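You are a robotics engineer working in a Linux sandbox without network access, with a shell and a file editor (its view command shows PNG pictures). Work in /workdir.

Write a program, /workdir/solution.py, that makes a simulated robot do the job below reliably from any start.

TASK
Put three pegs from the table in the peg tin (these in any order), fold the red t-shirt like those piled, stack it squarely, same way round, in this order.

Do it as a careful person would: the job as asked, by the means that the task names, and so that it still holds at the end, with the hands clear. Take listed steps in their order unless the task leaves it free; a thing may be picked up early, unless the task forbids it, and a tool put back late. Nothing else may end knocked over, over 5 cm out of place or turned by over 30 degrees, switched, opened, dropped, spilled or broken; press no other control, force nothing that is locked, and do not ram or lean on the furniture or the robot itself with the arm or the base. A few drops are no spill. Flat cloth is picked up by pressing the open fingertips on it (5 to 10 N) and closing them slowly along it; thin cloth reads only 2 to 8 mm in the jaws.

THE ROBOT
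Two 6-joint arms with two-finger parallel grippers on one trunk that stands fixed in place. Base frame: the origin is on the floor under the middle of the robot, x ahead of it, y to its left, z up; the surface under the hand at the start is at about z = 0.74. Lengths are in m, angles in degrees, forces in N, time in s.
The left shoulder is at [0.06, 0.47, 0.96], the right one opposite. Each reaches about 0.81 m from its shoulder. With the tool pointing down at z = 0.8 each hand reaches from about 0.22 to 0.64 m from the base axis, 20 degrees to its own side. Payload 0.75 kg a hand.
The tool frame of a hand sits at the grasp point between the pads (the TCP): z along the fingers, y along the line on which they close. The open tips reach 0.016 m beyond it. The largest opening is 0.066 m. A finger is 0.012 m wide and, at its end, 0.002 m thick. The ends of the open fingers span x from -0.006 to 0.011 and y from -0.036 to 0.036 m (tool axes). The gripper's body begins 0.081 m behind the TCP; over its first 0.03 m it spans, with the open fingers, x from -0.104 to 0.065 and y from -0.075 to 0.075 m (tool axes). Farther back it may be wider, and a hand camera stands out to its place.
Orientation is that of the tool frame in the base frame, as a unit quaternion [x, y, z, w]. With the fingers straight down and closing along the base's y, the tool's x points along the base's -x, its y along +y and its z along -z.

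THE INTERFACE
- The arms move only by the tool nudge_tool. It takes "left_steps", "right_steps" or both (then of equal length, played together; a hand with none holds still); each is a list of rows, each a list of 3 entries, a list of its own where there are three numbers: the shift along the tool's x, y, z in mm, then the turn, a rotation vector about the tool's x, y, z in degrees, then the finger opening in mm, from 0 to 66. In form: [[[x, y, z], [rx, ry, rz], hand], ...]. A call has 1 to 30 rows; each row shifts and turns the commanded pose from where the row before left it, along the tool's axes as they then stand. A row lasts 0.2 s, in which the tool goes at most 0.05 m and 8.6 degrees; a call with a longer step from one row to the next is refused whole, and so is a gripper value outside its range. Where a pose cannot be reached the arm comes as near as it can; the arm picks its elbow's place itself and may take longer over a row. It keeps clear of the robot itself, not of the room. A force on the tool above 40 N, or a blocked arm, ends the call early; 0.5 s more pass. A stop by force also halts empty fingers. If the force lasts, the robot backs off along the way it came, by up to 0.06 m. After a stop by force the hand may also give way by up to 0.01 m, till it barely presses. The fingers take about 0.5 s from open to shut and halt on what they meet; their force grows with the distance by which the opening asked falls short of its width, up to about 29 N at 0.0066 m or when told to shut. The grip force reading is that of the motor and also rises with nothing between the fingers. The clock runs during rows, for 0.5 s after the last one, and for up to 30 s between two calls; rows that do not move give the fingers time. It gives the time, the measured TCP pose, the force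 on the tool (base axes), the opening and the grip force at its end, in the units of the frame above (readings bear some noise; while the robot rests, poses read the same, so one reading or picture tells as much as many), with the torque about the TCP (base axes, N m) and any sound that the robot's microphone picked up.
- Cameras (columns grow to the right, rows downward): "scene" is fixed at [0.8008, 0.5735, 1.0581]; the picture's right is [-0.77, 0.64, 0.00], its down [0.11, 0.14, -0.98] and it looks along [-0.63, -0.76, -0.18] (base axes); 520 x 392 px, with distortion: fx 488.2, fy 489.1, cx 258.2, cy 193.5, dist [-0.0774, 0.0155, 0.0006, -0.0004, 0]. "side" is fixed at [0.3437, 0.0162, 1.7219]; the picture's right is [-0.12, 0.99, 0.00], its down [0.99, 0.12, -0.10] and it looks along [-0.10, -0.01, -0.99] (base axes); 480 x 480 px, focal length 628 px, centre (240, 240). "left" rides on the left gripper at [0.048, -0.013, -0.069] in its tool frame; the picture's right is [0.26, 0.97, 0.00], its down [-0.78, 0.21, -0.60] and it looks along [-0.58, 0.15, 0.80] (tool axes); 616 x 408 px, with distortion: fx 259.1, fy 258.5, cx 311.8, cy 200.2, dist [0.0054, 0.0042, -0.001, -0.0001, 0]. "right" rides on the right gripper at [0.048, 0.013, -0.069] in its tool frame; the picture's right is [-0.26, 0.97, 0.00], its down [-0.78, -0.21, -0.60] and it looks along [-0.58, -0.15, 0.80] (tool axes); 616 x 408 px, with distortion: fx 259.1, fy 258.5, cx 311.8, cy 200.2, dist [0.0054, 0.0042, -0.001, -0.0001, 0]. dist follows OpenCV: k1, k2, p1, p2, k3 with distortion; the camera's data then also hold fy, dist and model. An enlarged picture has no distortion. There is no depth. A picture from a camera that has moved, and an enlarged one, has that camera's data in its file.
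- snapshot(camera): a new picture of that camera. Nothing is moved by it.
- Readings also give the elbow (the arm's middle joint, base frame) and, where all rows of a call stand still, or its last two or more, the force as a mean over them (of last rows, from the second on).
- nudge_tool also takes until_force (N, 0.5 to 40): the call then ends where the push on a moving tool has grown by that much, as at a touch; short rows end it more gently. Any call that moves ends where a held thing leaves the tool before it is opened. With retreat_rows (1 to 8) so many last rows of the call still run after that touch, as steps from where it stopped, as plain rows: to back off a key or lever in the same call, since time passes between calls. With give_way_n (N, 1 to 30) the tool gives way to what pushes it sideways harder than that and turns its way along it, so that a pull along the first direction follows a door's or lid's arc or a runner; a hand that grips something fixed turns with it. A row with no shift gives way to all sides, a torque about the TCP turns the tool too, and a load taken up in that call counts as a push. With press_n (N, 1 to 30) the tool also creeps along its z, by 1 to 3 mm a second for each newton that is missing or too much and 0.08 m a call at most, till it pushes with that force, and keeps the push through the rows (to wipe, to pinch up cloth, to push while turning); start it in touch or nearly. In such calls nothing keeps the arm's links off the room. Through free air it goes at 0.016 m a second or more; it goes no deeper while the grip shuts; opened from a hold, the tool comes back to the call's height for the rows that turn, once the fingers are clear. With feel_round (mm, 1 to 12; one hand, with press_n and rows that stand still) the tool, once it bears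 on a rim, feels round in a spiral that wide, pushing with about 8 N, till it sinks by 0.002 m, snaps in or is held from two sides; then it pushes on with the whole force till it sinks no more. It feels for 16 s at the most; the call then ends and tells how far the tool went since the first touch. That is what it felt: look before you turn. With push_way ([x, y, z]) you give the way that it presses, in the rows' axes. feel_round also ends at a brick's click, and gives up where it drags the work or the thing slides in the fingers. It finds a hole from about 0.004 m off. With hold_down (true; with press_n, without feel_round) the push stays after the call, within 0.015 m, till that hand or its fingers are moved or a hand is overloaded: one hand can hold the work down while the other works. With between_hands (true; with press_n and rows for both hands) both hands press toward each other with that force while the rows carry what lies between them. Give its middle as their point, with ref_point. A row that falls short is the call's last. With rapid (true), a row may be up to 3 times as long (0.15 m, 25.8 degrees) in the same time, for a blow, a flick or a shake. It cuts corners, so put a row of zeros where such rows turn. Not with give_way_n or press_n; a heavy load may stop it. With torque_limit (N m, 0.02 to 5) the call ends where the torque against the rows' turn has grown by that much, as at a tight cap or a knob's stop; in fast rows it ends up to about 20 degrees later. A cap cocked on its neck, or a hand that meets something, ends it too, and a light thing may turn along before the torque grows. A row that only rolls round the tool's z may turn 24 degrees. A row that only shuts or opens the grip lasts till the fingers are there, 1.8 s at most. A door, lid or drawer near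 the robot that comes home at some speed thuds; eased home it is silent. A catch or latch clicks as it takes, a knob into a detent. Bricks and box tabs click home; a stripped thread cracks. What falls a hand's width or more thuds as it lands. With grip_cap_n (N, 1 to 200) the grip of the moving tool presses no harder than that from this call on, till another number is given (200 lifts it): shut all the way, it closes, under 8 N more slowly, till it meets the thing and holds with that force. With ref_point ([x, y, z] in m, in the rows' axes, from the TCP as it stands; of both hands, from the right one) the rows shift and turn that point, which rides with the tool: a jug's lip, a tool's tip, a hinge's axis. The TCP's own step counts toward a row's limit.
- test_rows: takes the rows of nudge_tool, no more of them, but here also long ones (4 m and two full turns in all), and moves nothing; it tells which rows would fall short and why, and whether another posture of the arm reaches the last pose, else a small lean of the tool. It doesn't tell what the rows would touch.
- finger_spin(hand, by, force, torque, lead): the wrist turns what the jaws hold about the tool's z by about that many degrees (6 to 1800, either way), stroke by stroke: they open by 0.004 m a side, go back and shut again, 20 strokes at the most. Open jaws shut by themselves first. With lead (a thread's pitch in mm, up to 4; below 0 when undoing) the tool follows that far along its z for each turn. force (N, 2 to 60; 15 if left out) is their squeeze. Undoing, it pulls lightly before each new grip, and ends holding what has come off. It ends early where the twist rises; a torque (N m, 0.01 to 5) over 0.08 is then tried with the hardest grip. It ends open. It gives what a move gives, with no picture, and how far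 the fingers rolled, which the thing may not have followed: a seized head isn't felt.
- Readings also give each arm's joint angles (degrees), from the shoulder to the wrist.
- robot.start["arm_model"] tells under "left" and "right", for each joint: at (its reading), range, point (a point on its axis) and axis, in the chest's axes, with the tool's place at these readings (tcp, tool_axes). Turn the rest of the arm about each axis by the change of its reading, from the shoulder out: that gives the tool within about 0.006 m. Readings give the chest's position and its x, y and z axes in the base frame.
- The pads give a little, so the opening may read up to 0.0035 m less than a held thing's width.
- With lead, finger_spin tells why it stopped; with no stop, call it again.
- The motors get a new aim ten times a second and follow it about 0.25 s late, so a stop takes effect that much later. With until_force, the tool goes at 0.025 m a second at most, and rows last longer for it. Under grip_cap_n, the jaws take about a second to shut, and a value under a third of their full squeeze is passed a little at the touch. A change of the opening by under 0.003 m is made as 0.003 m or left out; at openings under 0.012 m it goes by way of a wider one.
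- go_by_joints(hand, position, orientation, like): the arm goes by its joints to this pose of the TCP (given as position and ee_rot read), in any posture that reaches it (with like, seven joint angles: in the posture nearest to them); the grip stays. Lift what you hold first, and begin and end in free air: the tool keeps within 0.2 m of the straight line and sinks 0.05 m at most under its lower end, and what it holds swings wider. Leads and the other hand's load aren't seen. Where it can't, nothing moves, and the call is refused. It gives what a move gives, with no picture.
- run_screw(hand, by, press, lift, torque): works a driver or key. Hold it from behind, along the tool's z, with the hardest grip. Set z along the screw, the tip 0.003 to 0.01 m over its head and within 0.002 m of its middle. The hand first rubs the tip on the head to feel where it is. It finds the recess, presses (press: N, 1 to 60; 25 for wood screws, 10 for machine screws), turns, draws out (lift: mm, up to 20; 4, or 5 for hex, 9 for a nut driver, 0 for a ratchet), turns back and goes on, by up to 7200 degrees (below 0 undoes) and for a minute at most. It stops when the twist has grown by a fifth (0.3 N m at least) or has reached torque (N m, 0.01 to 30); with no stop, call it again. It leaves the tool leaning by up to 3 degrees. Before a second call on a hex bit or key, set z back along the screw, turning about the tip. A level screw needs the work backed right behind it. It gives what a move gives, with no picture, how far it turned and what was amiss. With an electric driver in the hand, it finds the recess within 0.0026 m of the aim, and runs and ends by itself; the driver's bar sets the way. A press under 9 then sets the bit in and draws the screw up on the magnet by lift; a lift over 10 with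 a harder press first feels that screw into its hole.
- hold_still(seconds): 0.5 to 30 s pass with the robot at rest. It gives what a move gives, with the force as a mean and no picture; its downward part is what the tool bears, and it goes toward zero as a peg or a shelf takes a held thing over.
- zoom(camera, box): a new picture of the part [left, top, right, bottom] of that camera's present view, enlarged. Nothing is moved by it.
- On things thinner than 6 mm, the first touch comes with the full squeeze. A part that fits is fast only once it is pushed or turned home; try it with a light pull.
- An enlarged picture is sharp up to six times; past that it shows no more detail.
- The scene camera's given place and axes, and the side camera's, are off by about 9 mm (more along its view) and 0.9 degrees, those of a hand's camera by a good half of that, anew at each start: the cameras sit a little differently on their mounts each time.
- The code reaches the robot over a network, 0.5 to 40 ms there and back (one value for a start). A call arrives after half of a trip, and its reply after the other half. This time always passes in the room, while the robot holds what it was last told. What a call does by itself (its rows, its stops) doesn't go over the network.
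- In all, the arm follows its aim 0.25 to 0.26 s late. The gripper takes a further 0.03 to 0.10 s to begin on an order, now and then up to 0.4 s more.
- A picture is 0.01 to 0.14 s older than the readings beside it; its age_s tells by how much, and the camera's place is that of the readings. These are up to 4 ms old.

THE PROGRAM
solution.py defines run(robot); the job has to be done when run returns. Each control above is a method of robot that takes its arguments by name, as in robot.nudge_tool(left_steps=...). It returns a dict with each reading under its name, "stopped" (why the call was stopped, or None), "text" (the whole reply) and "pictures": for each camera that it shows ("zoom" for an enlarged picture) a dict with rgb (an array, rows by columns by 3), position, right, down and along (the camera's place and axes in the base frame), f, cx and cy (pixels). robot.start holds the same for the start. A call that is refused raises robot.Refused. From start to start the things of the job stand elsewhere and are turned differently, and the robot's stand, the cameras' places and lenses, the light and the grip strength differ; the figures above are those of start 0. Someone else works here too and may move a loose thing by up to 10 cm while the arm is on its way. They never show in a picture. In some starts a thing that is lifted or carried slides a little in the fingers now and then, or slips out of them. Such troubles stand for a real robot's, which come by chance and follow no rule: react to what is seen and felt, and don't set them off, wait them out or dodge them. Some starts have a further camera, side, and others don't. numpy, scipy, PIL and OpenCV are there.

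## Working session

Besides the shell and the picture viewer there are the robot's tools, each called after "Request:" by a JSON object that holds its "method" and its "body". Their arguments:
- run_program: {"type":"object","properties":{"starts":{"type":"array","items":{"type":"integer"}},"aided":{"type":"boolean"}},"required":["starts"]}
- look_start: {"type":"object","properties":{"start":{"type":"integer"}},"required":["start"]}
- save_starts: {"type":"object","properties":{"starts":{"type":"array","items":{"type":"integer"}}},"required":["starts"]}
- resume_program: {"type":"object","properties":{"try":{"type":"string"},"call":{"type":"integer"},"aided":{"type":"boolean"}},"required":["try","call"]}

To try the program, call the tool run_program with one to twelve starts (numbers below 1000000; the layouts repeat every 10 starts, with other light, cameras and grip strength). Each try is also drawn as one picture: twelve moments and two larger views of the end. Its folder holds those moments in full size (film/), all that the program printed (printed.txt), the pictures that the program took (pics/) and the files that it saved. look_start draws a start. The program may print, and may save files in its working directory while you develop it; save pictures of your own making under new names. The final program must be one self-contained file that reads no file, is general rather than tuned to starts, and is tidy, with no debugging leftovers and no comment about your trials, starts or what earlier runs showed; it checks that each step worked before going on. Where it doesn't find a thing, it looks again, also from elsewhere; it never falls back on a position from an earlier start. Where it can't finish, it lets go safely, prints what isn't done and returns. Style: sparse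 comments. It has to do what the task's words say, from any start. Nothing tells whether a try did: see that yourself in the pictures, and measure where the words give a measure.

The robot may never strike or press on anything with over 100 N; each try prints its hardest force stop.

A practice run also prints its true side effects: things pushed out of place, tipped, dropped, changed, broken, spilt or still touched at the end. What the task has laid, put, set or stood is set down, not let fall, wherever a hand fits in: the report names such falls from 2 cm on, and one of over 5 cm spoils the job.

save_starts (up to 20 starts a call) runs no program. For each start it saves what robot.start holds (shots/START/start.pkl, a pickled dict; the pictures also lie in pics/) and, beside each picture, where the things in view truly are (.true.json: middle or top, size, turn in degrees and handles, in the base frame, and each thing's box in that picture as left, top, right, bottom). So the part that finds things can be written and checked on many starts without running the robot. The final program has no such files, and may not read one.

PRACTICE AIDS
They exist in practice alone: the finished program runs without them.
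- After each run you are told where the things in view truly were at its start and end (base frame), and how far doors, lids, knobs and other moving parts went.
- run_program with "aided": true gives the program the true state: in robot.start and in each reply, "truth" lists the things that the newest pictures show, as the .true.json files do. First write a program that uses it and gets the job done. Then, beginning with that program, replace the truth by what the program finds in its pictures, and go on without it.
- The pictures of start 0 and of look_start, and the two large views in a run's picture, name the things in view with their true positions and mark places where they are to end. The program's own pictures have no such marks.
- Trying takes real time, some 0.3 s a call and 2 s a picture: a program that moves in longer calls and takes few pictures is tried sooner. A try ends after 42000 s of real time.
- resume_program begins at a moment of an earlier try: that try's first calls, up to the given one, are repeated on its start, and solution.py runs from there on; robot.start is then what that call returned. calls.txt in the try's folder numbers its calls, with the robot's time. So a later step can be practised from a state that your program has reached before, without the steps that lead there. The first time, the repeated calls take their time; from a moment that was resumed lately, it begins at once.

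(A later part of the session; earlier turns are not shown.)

```bash
cd /workdir; ls -la . src dev runs | head -100; wc -l src/*
```

```text
.:
total 108
drwxr-xr-x  9 agent agent  4096 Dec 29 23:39 .
drwxr-xr-x 22 root  root   4096 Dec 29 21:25 ..
drwxr-xr-x  2 agent agent  4096 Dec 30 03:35 dev
drwxr-xr-x  2 agent agent  4096 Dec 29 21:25 pics
drwxr-xr-x 60 agent agent  4096 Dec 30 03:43 runs
drwxr-xr-x 42 agent agent  4096 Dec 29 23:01 shots
-rw-r--r--  1 agent agent 66606 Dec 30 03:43 solution.py
drwxr-xr-x  2 agent agent  4096 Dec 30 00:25 src
drwxr-xr-x  3 agent agent  4096 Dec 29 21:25 start0
drwxr-xr-x  4 agent agent  4096 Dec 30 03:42 tmp

dev:
total 76
drwxr-xr-x 2 agent agent 4096 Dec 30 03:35 .
drwxr-xr-x 9 agent agent 4096 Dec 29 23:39 ..
-rw-r--r-- 1 agent agent 3119 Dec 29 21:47 base0.py
-rw-r--r-- 1 agent agent 4385 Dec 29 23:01 base1.py
-rwxr-xr-x 1 agent agent  221 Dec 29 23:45 build.sh
-rw-r--r-- 1 agent agent  771 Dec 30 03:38 exp10.py
-rw-r--r-- 1 agent agent  781 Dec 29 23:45 exp8.py
-rw-r--r-- 1 agent agent 3015 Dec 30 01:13 exp9.py
-rw-r--r-- 1 agent agent 7641 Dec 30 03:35 fake.py
-rw-r--r-- 1 agent agent  471 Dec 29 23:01 ids.py
-rw-r--r-- 1 agent agent 2211 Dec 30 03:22 load.py
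-rw-r--r-- 1 agent agent  707 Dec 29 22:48 sheet.py
-rw-r--r-- 1 agent agent 1173 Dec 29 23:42 show.py
-rw-r--r-- 1 agent agent 2652 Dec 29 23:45 spy.py
-rw-r--r-- 1 agent agent  760 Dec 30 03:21 stages.py
-rw-r--r-- 1 agent agent 6491 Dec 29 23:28 vis0.py

runs:
total 240
drwxr-xr-x 60 agent agent 4096 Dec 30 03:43 .
drwxr-xr-x  9 agent agent 4096 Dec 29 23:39 ..
drwxr-xr-x  3 agent agent 4096 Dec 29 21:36 002_start1
drwxr-xr-x  4 agent agent 4096 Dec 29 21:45 003_start0
drwxr-xr-x  4 agent agent 4096 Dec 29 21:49 004_start0
drwxr-xr-x  4 agent agent 4096 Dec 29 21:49 004_start1
drwxr-xr-x  4 agent agent 4096 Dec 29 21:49 004_start2
drwxr-xr-x  4 agent agent 4096 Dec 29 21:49 004_start3
drwxr-xr-x  4 agent agent 4096 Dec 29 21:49 004_start4
drwxr-xr-x  4 agent agent 4096 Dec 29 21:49 004_start9
drwxr-xr-x  4 agent agent 4096 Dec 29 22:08 005_start0
drwxr-xr-x  4 agent agent 4096 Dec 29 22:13 005_start1
drwxr-xr-x  4 agent agent 4096 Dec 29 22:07 005_start11
drwxr-xr-x  4 agent agent 4096 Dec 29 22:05 005_start12
drwxr-xr-x  4 agent agent 4096 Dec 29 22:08 005_start14
drwxr-xr-x  4 agent agent 4096 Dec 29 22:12 005_start16
drwxr-xr-x  4 agent agent 4096 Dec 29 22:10 005_start19
drwxr-xr-x  4 agent agent 4096 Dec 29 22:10 005_start2
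drwxr-xr-x  4 agent agent 4096 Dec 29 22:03 005_start4
drwxr-xr-x  4 agent agent 4096 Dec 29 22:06 005_start6
drwxr-xr-x  4 agent agent 4096 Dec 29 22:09 005_start8
drwxr-xr-x  4 agent agent 4096 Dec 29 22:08 005_start9
drwxr-xr-x  4 agent agent 4096 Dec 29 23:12 007_start1
drwxr-xr-x  4 agent agent 4096 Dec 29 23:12 007_start11
drwxr-xr-x  4 agent agent 4096 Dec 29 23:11 007_start12
drwxr-xr-x  4 agent agent 4096 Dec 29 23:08 007_start14
drwxr-xr-x  4 agent agent 4096 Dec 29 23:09 007_start19
drwxr-xr-x  4 agent agent 4096 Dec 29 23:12 007_start2
drwxr-xr-x  4 agent agent 4096 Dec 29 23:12 007_start21
drwxr-xr-x  4 agent agent 4096 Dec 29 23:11 007_start22
drwxr-xr-x  4 agent agent 4096 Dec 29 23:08 007_start24
drwxr-xr-x  4 agent agent 4096 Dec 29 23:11 007_start29
drwxr-xr-x  4 agent agent 4096 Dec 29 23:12 007_start4
drwxr-xr-x  4 agent agent 4096 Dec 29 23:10 007_start9
drwxr-xr-x  4 agent agent 4096 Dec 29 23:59 008_start1
drwxr-xr-x  4 agent agent 4096 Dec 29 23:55 008_start3
drwxr-xr-x  4 agent agent 4096 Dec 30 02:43 009_start0
drwxr-xr-x  4 agent agent 4096 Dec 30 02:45 009_start1
drwxr-xr-x  4 agent agent 4096 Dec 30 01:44 009_start10
drwxr-xr-x  4 agent agent 4096 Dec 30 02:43 009_start11
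drwxr-xr-x  4 agent agent 4096 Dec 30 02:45 009_start2
drwxr-xr-x  4 agent agent 4096 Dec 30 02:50 009_start3
drwxr-xr-x  4 agent agent 4096 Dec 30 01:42 009_start4
drwxr-xr-x  4 agent agent 4096 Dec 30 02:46 009_start5
drwxr-xr-x  4 agent agent 4096 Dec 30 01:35 009_start6
drwxr-xr-x  4 agent agent 4096 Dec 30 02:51 009_start7
drwxr-xr-x  4 agent agent 4096 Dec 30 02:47 009_start8
drwxr-xr-x  4 agent agent 4096 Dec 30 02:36 009_start9
drwxr-xr-x  2 agent agent 4096 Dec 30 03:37 fake0
drwxr-xr-x  2 agent agent 4096 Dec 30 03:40 fake1
drwxr-xr-x  2 agent agent 4096 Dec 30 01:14 fake10
drwxr-xr-x  2 agent agent 4096 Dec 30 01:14 fake11
drwxr-xr-x  2 agent agent 4096 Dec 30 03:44 fake2
drwxr-xr-x  2 agent agent 4096 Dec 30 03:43 fake3
drwxr-xr-x  2 agent agent 4096 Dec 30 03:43 fake4
drwxr-xr-x  2 agent agent 4096 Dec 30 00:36 fake5
drwxr-xr-x  2 agent agent 4096 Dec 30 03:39 fake6
drwxr-xr-x  2 agent agent 4096 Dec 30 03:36 fake7
drwxr-xr-x  2 agent agent 4096 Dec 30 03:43 fake8
drwxr-xr-x  2 agent agent 4096 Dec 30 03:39 fake9

src:
total 76
drwxr-xr-x 2 agent agent  4096 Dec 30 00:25 .
drwxr-xr-x 9 agent agent  4096 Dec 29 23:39 ..
  263 src/a_core.py
  337 src/b_vision.py
  403 src/c_pegs.py
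  273 src/d_shirt.py
 1276 total
```

```bash
cd /workdir; cat src/a_core.py src/b_vision.py
```

```text
"""Puts the pegs in the tin, then folds the red t-shirt and stacks it on the pile.

A pose is [x, y, z, yaw, lean_x, lean_y] of the point between the fingertips. With yaw 0 the
fingers close along y; the lean (degrees) is the way they point off the vertical.
A place is [x, y, angle] of a thing on the table.
"""
import cv2
import numpy as np
from scipy import ndimage
from scipy.optimize import minimize
from scipy.spatial.distance import cdist
from scipy.spatial.transform import Rotation

HANDS = ("left", "right")
SIDE = {"left": 1, "right": -1}
TABLE = 0.74
TIP = np.array([0.002, 0.0, 0.016])
DOWN = np.diag([-1.0, 1.0, -1.0])
UP = np.array([0.0, 0.0, 1.0, 0.0, 0.0, 0.0])
OPEN = 66.0
BASE_EDGE = 0.245


class GiveUp(Exception):
    pass


def norm(v):
    return np.linalg.norm(v, axis=-1)


def unit(v):
    return v / norm(v)


def way(degrees):
    return np.stack([np.cos(np.radians(degrees)), np.sin(np.radians(degrees))], -1)


def bearing(v):
    return np.degrees(np.arctan2(v[..., 1], v[..., 0]))


def wrap(angle, about=0.0, period=360.0):
    return (angle - about + period / 2) % period - period / 2 + about


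def spin(vector):
    return cv2.Rodrigues(np.asarray(vector, float))[0]


def to_table(place, points):
    c, s = way(place[2])
    return np.asarray(points, float) @ [[c, s], [-s, c]] + place[:2]


def to_thing(place, points):
    c, s = way(place[2])
    return (np.asarray(points, float) - place[:2]) @ [[c, -s], [s, c]]


def pose(xy, z, yaw, lean=0.0, toward=None):
    return np.r_[xy[0], xy[1], z, yaw, lean * way(yaw if toward is None else toward)]


def raised(p, z):
    return np.r_[p[:2], z, p[3:]]


def frame(p):
    """The TCP and the tool's axes for a pose."""
    axes = spin(np.radians([p[5], -p[4], 0])) @ spin([0, 0, np.radians(p[3])]) @ DOWN
    return p[:3] - axes @ TIP, axes


def hand_gap(first, second):
    """The gap between the bodies of two hands at these poses."""
    rail = np.mgrid[-0.03:0.03:3j, -0.075:0.075:7j, -0.14:-0.08:3j].reshape(3, -1)
    cameras = np.mgrid[-0.104:0.065:8j, -0.025:0.025:3j, -0.14:-0.08:3j].reshape(3, -1)
    return cdist(*(tcp + np.c_[rail, cameras].T @ axes.T for tcp, axes in (frame(first), frame(second)))).min()


# ---------------------------------------------------------------- arms

class Arm:
    """An arm's geometry, with the offsets of its six joints and of its camera's mount."""

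    def __init__(self, name, start):
        model = start["arm_model"][name]
        points = np.array(model["point"])
        self.shoulder = points[1] + start["chest position"]
        self.upper = norm(points[3] - points[1])
        self.fore = norm(points[5] - points[3])
        self.hand = norm(model["tcp"] - points[5])
        self.offsets = np.zeros(12)

    def heading(self, xy):
        return bearing(np.asarray(xy)[..., :2] - self.shoulder[:2])

    def radius(self, xy):
        return norm(np.asarray(xy)[..., :2] - self.shoulder[:2])

    def joints(self, tcp, axes):
        """A point on each joint's axis, and the axes."""
        wrist = tcp - self.hand * axes[:, 2]
        reach = wrist - self.shoulder
        across = unit(np.cross([0, 0, 1], reach))
        cosine = (self.upper ** 2 + reach @ reach - self.fore ** 2) / (2 * self.upper * norm(reach))
        elbow = self.shoulder + self.upper * spin(-across * np.arccos(min(cosine, 1))) @ unit(reach)
        fore = unit(wrist - elbow)
        bend = np.cross(fore, axes[:, 2])
        bend = unit(bend * np.sign(bend @ across) + 0.02 * across)
        return (np.array([self.shoulder, self.shoulder, elbow, wrist, wrist, wrist]),
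                np.array([[0, 0, 1], across, across, fore, bend, axes[:, 2]]))

    def bend(self, tcp, axes, sign=1):
        """The turn and shift that take the hand from as read to as it is (or back, with -1)."""
        turn, shift = np.eye(3), np.zeros(3)
        for point, axis, angle in zip(*self.joints(tcp, axes), sign * self.offsets):
            step = spin(axis * angle)
            turn, shift = turn @ step, turn @ (point - step @ point) + shift
        return turn, shift

    def command(self, p):
        tcp, axes = frame(p)
        turn, shift = self.bend(tcp, axes, -1)
        return turn @ tcp + shift, turn @ axes

    def true_pose(self, tcp, axes):
        turn, shift = self.bend(tcp, axes)
        tcp, axes = turn @ tcp + shift, turn @ axes
        lean = np.degrees(np.arccos(min(-axes[2, 2], 1))) * way(bearing(axes[:, 2]))
        upright = spin(np.radians([-lean[1], lean[0], 0])) @ axes
        yaw = wrap(bearing(-upright[:, 0]), self.heading(tcp - self.hand * axes[:, 2]))
        return np.r_[tcp + axes @ TIP, yaw, lean]

    def reaches(self, p, margin=0.008):
        tcp, axes = self.command(p)
        (_, _, elbow, wrist, _, _), (_, _, _, fore, bend, along) = self.joints(tcp, axes)
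        return (norm(wrist - self.shoulder) < self.upper + self.fore - 0.002 - margin
                and elbow[2] - self.shoulder[2] > self.upper * np.cos(np.radians(79))
                and fore @ along > np.cos(np.radians(122))
                and bend @ axes[:, 1] > np.cos(np.radians(166))
                and abs(p[3] - self.heading(wrist)) < 170)

    def leaning(self, xy, z, yaw, least=0, most=46, toward=None):
        """The most upright pose there that is in reach, or None."""
        poses = (pose(xy, z, yaw, lean, toward) for lean in range(int(least), most, 2))
        return next((p for p in poses if self.reaches(p - 0.012 * UP, 0.014)), None)

    def eased(self, p):
        """The pose, leant as far as is needed to reach it and to keep the hand off the robot's base."""
        room = p[0] - BASE_EDGE + max(p[2] - 0.86, 0)
        most = np.degrees(np.arcsin(np.clip(room / 0.1, -0.6, 1)))
        p = np.r_[p[:4], min(p[4], most), p[5]]
        leant = (p + np.r_[0, 0, 0, 0, lean * way(self.heading(p))] for lean in range(0, 90, 2))
        return next((q for q in leant if self.reaches(q)), p)


def leg(poses=None, grip=None, speed=0.22, rows=1):
    """A part of a move: the poses and openings to end with, by hand."""
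    return poses or {}, grip or {}, speed, rows


class Body:
    """Moves the hands between true poses and takes their pictures."""

    def __init__(self, robot):
        self.robot = robot
        self.now = robot.start
        self.arm = {h: Arm(h, robot.start) for h in HANDS}
        self.sent = {h: self.reading(h) for h in HANDS}
        self.grip = {h: OPEN for h in HANDS}

    def reading(self, hand):
        return (np.array(self.now[hand + "_position"]),
                Rotation.from_quat(self.now[hand + "_ee_rot"]).as_matrix())

    def at(self, hand):
        return self.arm[hand].true_pose(*self.reading(hand))

    def aim(self, hand):
        return self.arm[hand].true_pose(*self.sent[hand])

    def width(self, hand):
        return self.now[hand + "_gripper_width"]

    def lag(self, hand):
        """What must be added to a pose to make up for the joints' friction, going on as last moved."""
        return np.r_[np.clip((self.aim(hand) - self.at(hand))[:3], -0.025, 0.025), 0, 0, 0]

    def plan(self, legs, stride=1):
        """For each hand that moves, its rows, each with the command that it ends at."""
        hands = [h for h in HANDS if any(h in poses or h in grip for poses, grip, _, _ in legs)]
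        aim = {h: self.aim(h) for h in hands}
        sent, opening = dict(self.sent), dict(self.grip)
        plan = {h: [] for h in hands}
        for poses, grip, speed, count in legs:
            goal = {h: self.arm[h].eased(poses[h]) if h in poses else aim[h] for h in hands}
            for h in hands:
                change = goal[h] - aim[h]
                count = max(count, norm(change[:3]) / (0.2 * speed * stride))
                count = max(count, norm(change[3:]) / (7.8 * stride))
            count = int(np.ceil(count))
            for h in hands:
                widths = np.linspace(opening[h], grip.get(h, opening[h]), count + 1)
                for p, width in zip(np.linspace(aim[h], goal[h], count + 1)[1:], widths[1:]):
                    (was, axes), (tcp, new) = sent[h], self.arm[h].command(p)
                    shift = 1000 * (tcp - was) @ axes
                    turn = np.degrees(Rotation.from_matrix(axes.T @ new).as_rotvec())
                    if stride == 1:
                        shift *= min(1, 49.5 / (norm(shift) + 1e-9))
                        turn *= min(1, 8.5 / (norm(turn) + 1e-9))
                    sent[h] = was + axes @ shift / 1000, axes @ spin(np.radians(turn))
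                    plan[h].append(([shift.tolist(), turn.tolist(), float(width)], sent[h]))
                aim[h], opening[h] = goal[h], widths[-1]
        return plan

    def can(self, *legs):
        rows = {h + "_steps": [row for row, _ in rows][:30] for h, rows in self.plan(legs, 4).items()}
        try:
            return "fall short" not in self.robot.test_rows(**rows)["text"]
        except self.robot.Refused:
            return False

    def move(self, *legs, **options):
        """Plays the legs; False if the move was stopped or fell short."""
        plan = self.plan(legs)
        for first in range(0, len(next(iter(plan.values()))), 30):
            part = {h: rows[first:first + 30] for h, rows in plan.items()}
            try:
                self.now = self.robot.nudge_tool(
                    **{h + "_steps": [row for row, _ in rows] for h, rows in part.items()}, **options)
            except self.robot.Refused:
                return False
            arrived = not self.now["stopped"] and "out of reach" not in self.now["text"]
            for h, rows in part.items():
                (_, _, self.grip[h]), self.sent[h] = rows[-1]
                (tcp, axes), (aim, wanted) = self.reading(h), self.sent[h]
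                arrived &= norm(tcp - aim) < 0.06 and np.trace(axes.T @ wanted) > 2.97
            if not arrived:
                for h in part:
                    self.sent[h] = self.reading(h)
                    if self.width(h) > 0.025:
                        self.grip[h] = min(1000 * self.width(h), OPEN)
                return False
        return True

    def travel(self, poses, grip=None, height=TABLE + 0.1):
        """Goes to the poses, keeping the fingertips above that height on the way."""
        legs = []
        if any(self.aim(h)[2] < height - 0.01 for h in poses):
            legs.append(leg({h: raised(self.aim(h), max(height, self.aim(h)[2])) for h in poses}))
        legs.append(leg({h: raised(p, max(height, p[2])) for h, p in poses.items()}, grip))
        if any(p[2] < height for p in poses.values()):
            legs.append(leg(poses))
        return self.move(*legs)

    def look(self, hands=HANDS):
        return [View(self.robot.snapshot(camera=h)["pictures"][h], self.arm[h], self.reading(h))
                for h in hands]


# ---------------------------------------------------------------- pictures

CELL = 0.002
CORNER = np.array([0.92, 0.5])
ROWS, COLUMNS = 390, 650


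def spot(cells):
    return CORNER - CELL * np.asarray(cells, float)


def cell(xy):
    return (CORNER - np.asarray(xy, float)) / CELL


SPOTS = spot(np.moveaxis(np.mgrid[:ROWS, :COLUMNS], 0, -1))


def disc(radius):
    return cv2.getStructuringElement(cv2.MORPH_ELLIPSE, (2 * radius + 1,) * 2)


def grow(mask, radius):
    step = cv2.dilate if radius > 0 else cv2.erode
    return step(mask.astype(np.uint8), disc(abs(radius))) > 0


def blur(image, sigma):
    return cv2.GaussianBlur(image.astype(np.float32), (0, 0), sigma)


def sample(image, xy):
    return ndimage.map_coordinates(image, np.moveaxis(cell(xy), -1, 0), order=1, mode="nearest")


def largest(mask):
    labels, count = ndimage.label(mask)
    return labels == 1 + np.bincount(labels[mask], minlength=count + 2)[1:].argmax()


class View:
    """A hand camera's picture, sorted into colours as they stand against the table's."""

    def __init__(self, picture, arm, reading):
        self.arm, self.reading = arm, reading
        self.lens = np.array([[picture["f"], 0, picture["cx"]],
                              [0, picture.get("fy", picture["f"]), picture["cy"]], [0, 0, 1]])
        self.given = (np.array(picture["position"]), Rotation.from_matrix(
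            np.array([picture["right"], picture["down"], picture["along"]]).T).as_matrix())
        self.offsets = np.zeros(6)
        self.settle()
        rgb = cv2.undistort(picture["rgb"], self.lens, np.array(picture.get("dist", [0.0] * 5)))
        self.grey = np.log(rgb.mean(2) + 6).astype(np.float32)
        red, green, blue = np.moveaxis(np.log(blur(rgb, 0.9) + 6), 2, 0)
        colour = np.dstack([red - green, green - blue, (red + green + blue) / 3])
        seen = self.flat(colour)[cell([0.8, 0])[0].astype(int):cell([0.22, 0])[0].astype(int)]
        seen = seen[::3, ::3].reshape(-1, 3)
        seen = seen[(seen[:, 2] > 4) & (seen[:, 2] < 5.45) & (norm(seen[:, :2] - [0.07, 0.14]) < 0.15)]
        wood = np.median(seen, 0) if len(seen) > 50 else np.array([0.07, 0.14, 5.0])
        warm, yellow, light = np.moveaxis(colour - wood, 2, 0)
        dull = (abs(warm) < 0.25) & (abs(yellow + 0.08) < 0.25)
        self.clear = ~grow(grow((light < -2) | dull & (light < -0.85), -3), 7)
        self.red = (warm - yellow > 0.3) & (yellow < 0.12)
        self.blue = (warm + yellow < -0.5) & (warm < -0.12)
        self.yellow = (yellow - warm > 0.19) & (yellow > 0.15)
        self.tin = dull & (warm + yellow < -0.085) & (warm < -0.02)
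        self.wood = (abs(warm) < 0.07) & (abs(yellow) < 0.11) & (abs(light) < 0.7) & ~self.tin

    def settle(self):
        """Puts the camera where the offsets say it is."""
        turn, shift = self.arm.bend(*self.reading)
        tool, mount = turn @ self.reading[1], self.arm.offsets[6:]
        self.place = turn @ self.given[0] + shift + tool @ mount[3:] + self.offsets[3:]
        self.axes = spin(self.offsets[:3] + tool @ mount[:3]) @ turn @ self.given[1]

    def flat(self, image, z=TABLE):
        """The image as it falls on the level plane at that height."""
        plane = np.array([[0, -CELL, CORNER[0]], [-CELL, 0, CORNER[1]], [0, 0, z]])
        plane[:, 2] -= self.place
        out = cv2.warpPerspective(image.astype(np.float32), self.lens @ self.axes.T @ plane,
                                  (COLUMNS, ROWS), flags=cv2.INTER_LINEAR | cv2.WARP_INVERSE_MAP)
        out[SPOTS @ self.axes[:2, 2] < self.place @ self.axes[:, 2] - z * self.axes[2, 2] + 0.01] = 0
        return out

    def shows(self, mask, z=TABLE):
        steep = norm(SPOTS - self.place[:2]) < 2.2 * (self.place[2] - z)
        return (self.flat(mask, z) > 0.98) & steep

    def rays(self, xy):
        return (np.c_[xy, np.full(len(xy), TABLE)] - self.place) @ self.axes

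    def hits(self, rays):
        """Where the rays meet the table, and how that moves with the arm's and the view's offsets."""
        rays = rays @ self.axes.T
        rays *= (TABLE - self.place[2]) / rays[:, 2:]
        slide = np.eye(3)[:2] - rays[:, :2, None] / rays[:, 2, None, None] * [0, 0, 1]
        change = np.concatenate([np.cross(rays[:, None], slide), slide], 2)
        points, axes = self.arm.joints(*self.reading)
        joints = np.c_[axes, np.cross(axes, self.place - points)].T
        return (self.place + rays)[:, :2], change @ np.c_[joints, np.kron(np.eye(2), self.reading[1]), np.eye(6)]

    def grain(self, sigma):
        mask = self.shows(grow(grow(self.wood, 1), -4) & self.clear).astype(np.float32)
        grey = self.flat(self.grey) * mask
        fine, coarse = (blur(grey, s) / (blur(mask, s) + 1e-4) for s in (sigma, 4 * sigma))
        return (fine - coarse) * mask, mask


def match_grain(first, second, search, size=64):
    """Patches of the table in two views: their spots in each, and how sharply they agree."""
    def product(image, patch):
        return cv2.matchTemplate(image, patch, cv2.TM_CCORR)

    shared = cv2.blur(first[1] * second[1], (size, size))
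    second = [np.pad(image, search) for image in second]
    shifts = np.moveaxis(np.mgrid[-search:search + 1, -search:search + 1], 0, -1).reshape(-1, 2)
    found = []
    for row in range(0, ROWS - size, size * 2 // 3):
        for col in range(0, COLUMNS - size, size * 2 // 3):
            if shared[row + size // 2, col + size // 2] < 0.4:
                continue
            a, a_mask = (image[row:row + size, col:col + size] for image in first)
            b, b_mask = (image[row:row + size + 2 * search, col:col + size + 2 * search] for image in second)
            score = product(b, a) / np.sqrt(np.maximum(product(b * b, a_mask) * product(b_mask, a * a), 1e-9))
            score = np.where(product(b_mask, a_mask) > 0.3 * size * size, score, 0).ravel()
            best, peak = shifts[score.argmax()], min(score.max(), 1)
            if peak < 0.55 or abs(best[0]) == search:
                continue
            weight = np.exp((score - score.max()) / (0.05 * (1.05 - peak)))
            weight /= weight.sum()
            mean = weight @ shifts
            spread = (shifts - mean).T * weight @ (shifts - mean) + 0.15 * np.eye(2)
            spread[1, 1] += 4 * search ** 2 * (abs(best[1]) == search)
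            y, x = best + search
            middle = np.argwhere(a_mask * b_mask[y:y + size, x:x + size]).mean(0) + [row, col]
            found.append((spot(middle), spot(middle + mean), np.linalg.cholesky(np.linalg.inv(spread)).T / CELL))
    return [np.array(column) for column in zip(*found)]


def calibrate(arms, views):
    """Finds the arms' offsets under which the table looks alike in all views; True if it does."""
    spread = np.r_[np.tile(np.r_[np.radians([0.7, 0.4, 0.4, 2, 2, 2.5, 0.4, 0.4, 0.4]), [0.0035] * 3], 2),
                   np.tile(np.r_[np.radians([0.12] * 3), [0.0006] * 3], len(views))]
    index = [np.r_[12 * arms.index(v.arm) + np.arange(12), 24 + 6 * k + np.arange(6)] for k, v in enumerate(views)]
    offsets = np.concatenate([thing.offsets for thing in arms + views])
    for sigma, search in ((2.2, 26), (1.6, 16), (1.1, 9), (0.8, 5)):
        grains = [view.grain(sigma) for view in views]
        pairs = [(i, j, match_grain(grains[i], grains[j], search)) for i in range(len(views)) for j in range(i)]
        pairs = [(i, j, views[i].rays(m[0]), views[j].rays(m[1]), m[2]) for i, j, m in pairs if m]
        for tolerance in (12, 8, 6, 4, 3, 2, 2, 2):
            normal, slope, misses = np.diag(spread ** -2), offsets / spread ** 2, []
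            for i, j, rays_i, rays_j, sharpness in pairs:
                (a, by_a), (b, by_b) = views[i].hits(rays_i), views[j].hits(rays_j)
                miss = np.einsum("nab,nb->na", sharpness, a - b)
                change = np.zeros((len(miss), 2, len(offsets)))
                change[..., index[i]] += sharpness @ by_a
                change[..., index[j]] -= sharpness @ by_b
                change = change.reshape(-1, len(offsets))
                weighted = change.T * np.repeat(0.25 / (1 + (norm(miss) / tolerance) ** 2), 2)
                normal += weighted @ change
                slope += weighted @ miss.ravel()
                misses.extend(norm(miss))
            offsets = offsets - np.linalg.solve(normal, slope)
            parts = np.split(offsets, np.r_[12, 24 + 6 * np.arange(len(views))])
            for thing, part in zip(arms + views, parts):
                thing.offsets = part
            for view in views:
                view.settle()
    return len(misses) > 60 and np.percentile(misses, 75) < 1.0


def share(views, colour, z):
    """For each cell at that height: which share of the views that see it show the colour; and how many do."""
    seen = [view.shows(view.clear, z) for view in views]
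    count = np.sum(seen, 0)
    shown = np.sum([view.flat(getattr(view, colour), z) * s for view, s in zip(views, seen)], 0)
    return (shown / np.maximum(count, 1)).astype(np.float32), count


def lattice(length, width, step):
    u, v = (np.linspace(-side / 2, side / 2, int(round(side / step)) + 1) for side in (length, width))
    return np.stack(np.meshgrid(u, v), -1).reshape(-1, 2)


def box_depth(points, length, width, rounding=0.0):
    """How far inside a box with round corners the points lie; below 0 outside."""
    over = abs(points) - [length / 2 - rounding, width / 2 - rounding]
    return rounding - norm(np.maximum(over, 0)) - np.minimum(over.max(-1), 0)


def refine(evidence, points, weights, place, reach=0.006):
    """The place near this one where the weighted points gather most evidence, and how much."""
    scale = np.array([reach, reach, np.degrees(reach / norm(points).max())])
    best = minimize(lambda d: -weights @ sample(evidence, to_table(place + d * scale, points)), np.zeros(3),
                    method="Nelder-Mead",
                    options={"initial_simplex": np.r_[np.zeros((1, 3)), np.eye(3)], "xatol": 0.05, "fatol": 1})
    return place + best.x * scale, -best.fun


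def search(evidence, points, weights, angles, allowed, shrink=2):
    """The same, among all the allowed cells and the angles."""
    small = blur(evidence, shrink / 2)[::shrink, ::shrink]
    half = int(norm(points).max() / CELL / shrink) + 2
    best = -np.inf, None
    for angle in angles:
        kernel = np.zeros((2 * half + 1,) * 2, np.float32)
        at = np.rint(half - to_table([0, 0, angle], points) / CELL / shrink).astype(int)
        np.add.at(kernel, tuple(at.T), weights)
        score = cv2.filter2D(small, -1, kernel, borderType=cv2.BORDER_CONSTANT)
        score[~allowed[::shrink, ::shrink]] = -1e9
        if score.max() > best[0]:
            best = score.max(), np.r_[spot(shrink * np.array(np.unravel_index(score.argmax(), score.shape))), angle]
    return refine(blur(evidence, 0.8), points, weights, best[1], CELL * shrink)


def contrast(inside, outside):
    return inside / inside.sum() - outside / outside.sum()


# ---------------------------------------------------------------- things

PEG = np.array([0.08, 0.018, 0.016])
TIN = np.array([0.138, 0.108, 0.04])
TIN_FLOOR = TABLE + 0.004


def filled(xy):
    return cv2.fillPoly(np.zeros((ROWS, COLUMNS), np.uint8), [np.int32(np.rint(cell(xy)[:, ::-1]))], 1) > 0


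def distance_to(mask):
    return cv2.distanceTransform(np.uint8(~mask), cv2.DIST_L2, 5) * CELL


def find_table(views):
    wood = largest(grow(share(views, "wood", TABLE)[0] > 0.55, -5))
    return grow(filled(cv2.convexHull(np.float32(SPOTS[wood]))[:, 0]), 4) & (SPOTS[..., 0] > 0.17)


def find_pegs(views, tin, area, near=None):
    """The places of the pegs that lie in the area, outside the tin."""
    blue, _ = share(views, "blue", TABLE + 0.7 * PEG[2])
    evidence = np.maximum(2 * blue - 1, 0) * area * (box_depth(to_thing(tin, SPOTS), *TIN[:2]) < 0)
    wood = np.maximum(share(views, "wood", TABLE)[0], blue)
    allowed = area if near is None else area & (norm(SPOTS - near[:2]) < 0.025)
    points = lattice(0.11, 0.046, 0.002)
    depth = box_depth(points, *PEG[:2])
    weights = contrast(depth > 0, depth < -0.003)
    pegs = []
    while allowed.any() and len(pegs) < (6 if near is None else 1):
        place, score = search(evidence, points, weights, range(0, 180, 12), allowed)
        if score < 0.42:
            break
        if near is not None or sample(wood, to_table(place, points[depth < -0.008])).mean() > 0.55:
            pegs.append(place)
        evidence[box_depth(to_thing(place, SPOTS), *PEG[:2]) > -0.004] = 0
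    return pegs


def find_tin(views, area):
    """The tin's place by its colour, then by the bright line of its rim; None if it isn't seen."""
    z = TABLE + TIN[2]
    tin, count = share(views, "tin", z)
    wood, _ = share(views, "wood", z)
    points = lattice(0.19, 0.16, 0.004)
    depth = box_depth(points, *TIN[:2], 0.012)
    place, score = search(tin - wood, points, contrast(depth > 0, depth < 0), range(0, 180, 10), area, 3)
    if score < 0.6:
        return None
    seen = [view.shows(view.clear, z) for view in views]
    greys = [view.flat(view.grey, z) for view in views]
    ridge = sum(np.clip(blur(g, 0.7) - blur(g, 2.5), -0.12, 0.12) * grow(s, -3) for g, s in zip(greys, seen))
    points = lattice(0.15, 0.12, 0.001)
    points = points[abs(box_depth(points, *TIN[:2], 0.012) - 0.001) < 0.0006]
    place, _ = search(ridge / np.maximum(count, 1), points, np.ones(len(points)) / len(points),
                      place[2] + np.arange(-12, 13, 2), norm(SPOTS - place[:2]) < 0.025, 1)
    return place


def tin_stays(before, now, tin):
    """Compares two views from one place: False if bare table shows where the tin was."""
    z = TABLE + TIN[2]
    was = grow(before.shows(before.tin & before.clear, z), -2) & (box_depth(to_thing(tin, SPOTS), *TIN[:2]) > -0.04)
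    return (was & now.shows(now.wood & now.clear, z)).sum() < 0.06 * was.sum()


class Bundle:
    """The outline of a folded garment: its place (the angle along its length), size and height."""

    def __init__(self, mask, z):
        self.mask, self.z = mask, z
        middle, size, angle = cv2.minAreaRect(np.float32(SPOTS[mask]))
        self.place = np.r_[middle, angle + 90 * (size[1] > size[0])]
        self.length, self.width = max(size) + CELL, min(size) + CELL

    def follow(self, seen):
        self.place = np.r_[seen.place[:2], wrap(seen.place[2], self.place[2], 90)]
        self.mask = box_depth(to_thing(self.place, SPOTS), self.length, self.width) > 0


def outline(views, colour, area, z, level=0.7):
    return largest(grow(grow((share(views, colour, z)[0] > level) & area, -2), 2))


def agreed_height(views, colour, area, heights):
    """The height at which the views agree best on the outline of the coloured thing."""
    def doubt(z):
        part, _ = share(views, colour, z)
        return (part * (1 - part))[area].sum()
    return min(heights, key=doubt)


def find_pile(views, area):
    """The top shirt of the pile, with the angle toward its collar; None if it isn't seen."""
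    rough = outline(views, "yellow", area, TABLE + 0.03)
    if rough.sum() * CELL ** 2 < 0.025:
        return None
    around = grow(rough, 20)
    z = agreed_height(views, "yellow", around, TABLE + np.arange(0.01, 0.08, 0.004))
    pile = Bundle(outline(views, "yellow", around, z), z + 0.008)
    if pile.mask.sum() * CELL ** 2 < 0.85 * pile.length * pile.width:
        return None
    along, across = np.moveaxis(to_thing(pile.place, SPOTS), -1, 0)
    seams = []
    for view in views:
        grey = view.flat(view.grey, pile.z)
        seen = grow(view.shows(view.clear & view.yellow, pile.z), -4) & (abs(across) < 0.3 * pile.width)
        lines = (blur(grey, 0.7) - blur(grey, 2)) ** 2
        ends = [lines[seen & (end * along > 0.25 * pile.length)] for end in (1, -1)]
        if min(map(len, ends)) > 300:
            seams.append(np.log(ends[0].mean() / ends[1].mean()))
    if not seams:
        return None
    pile.place[2] = wrap(pile.place[2] + 180 * (np.mean(seams) < 0))
    return pile
```

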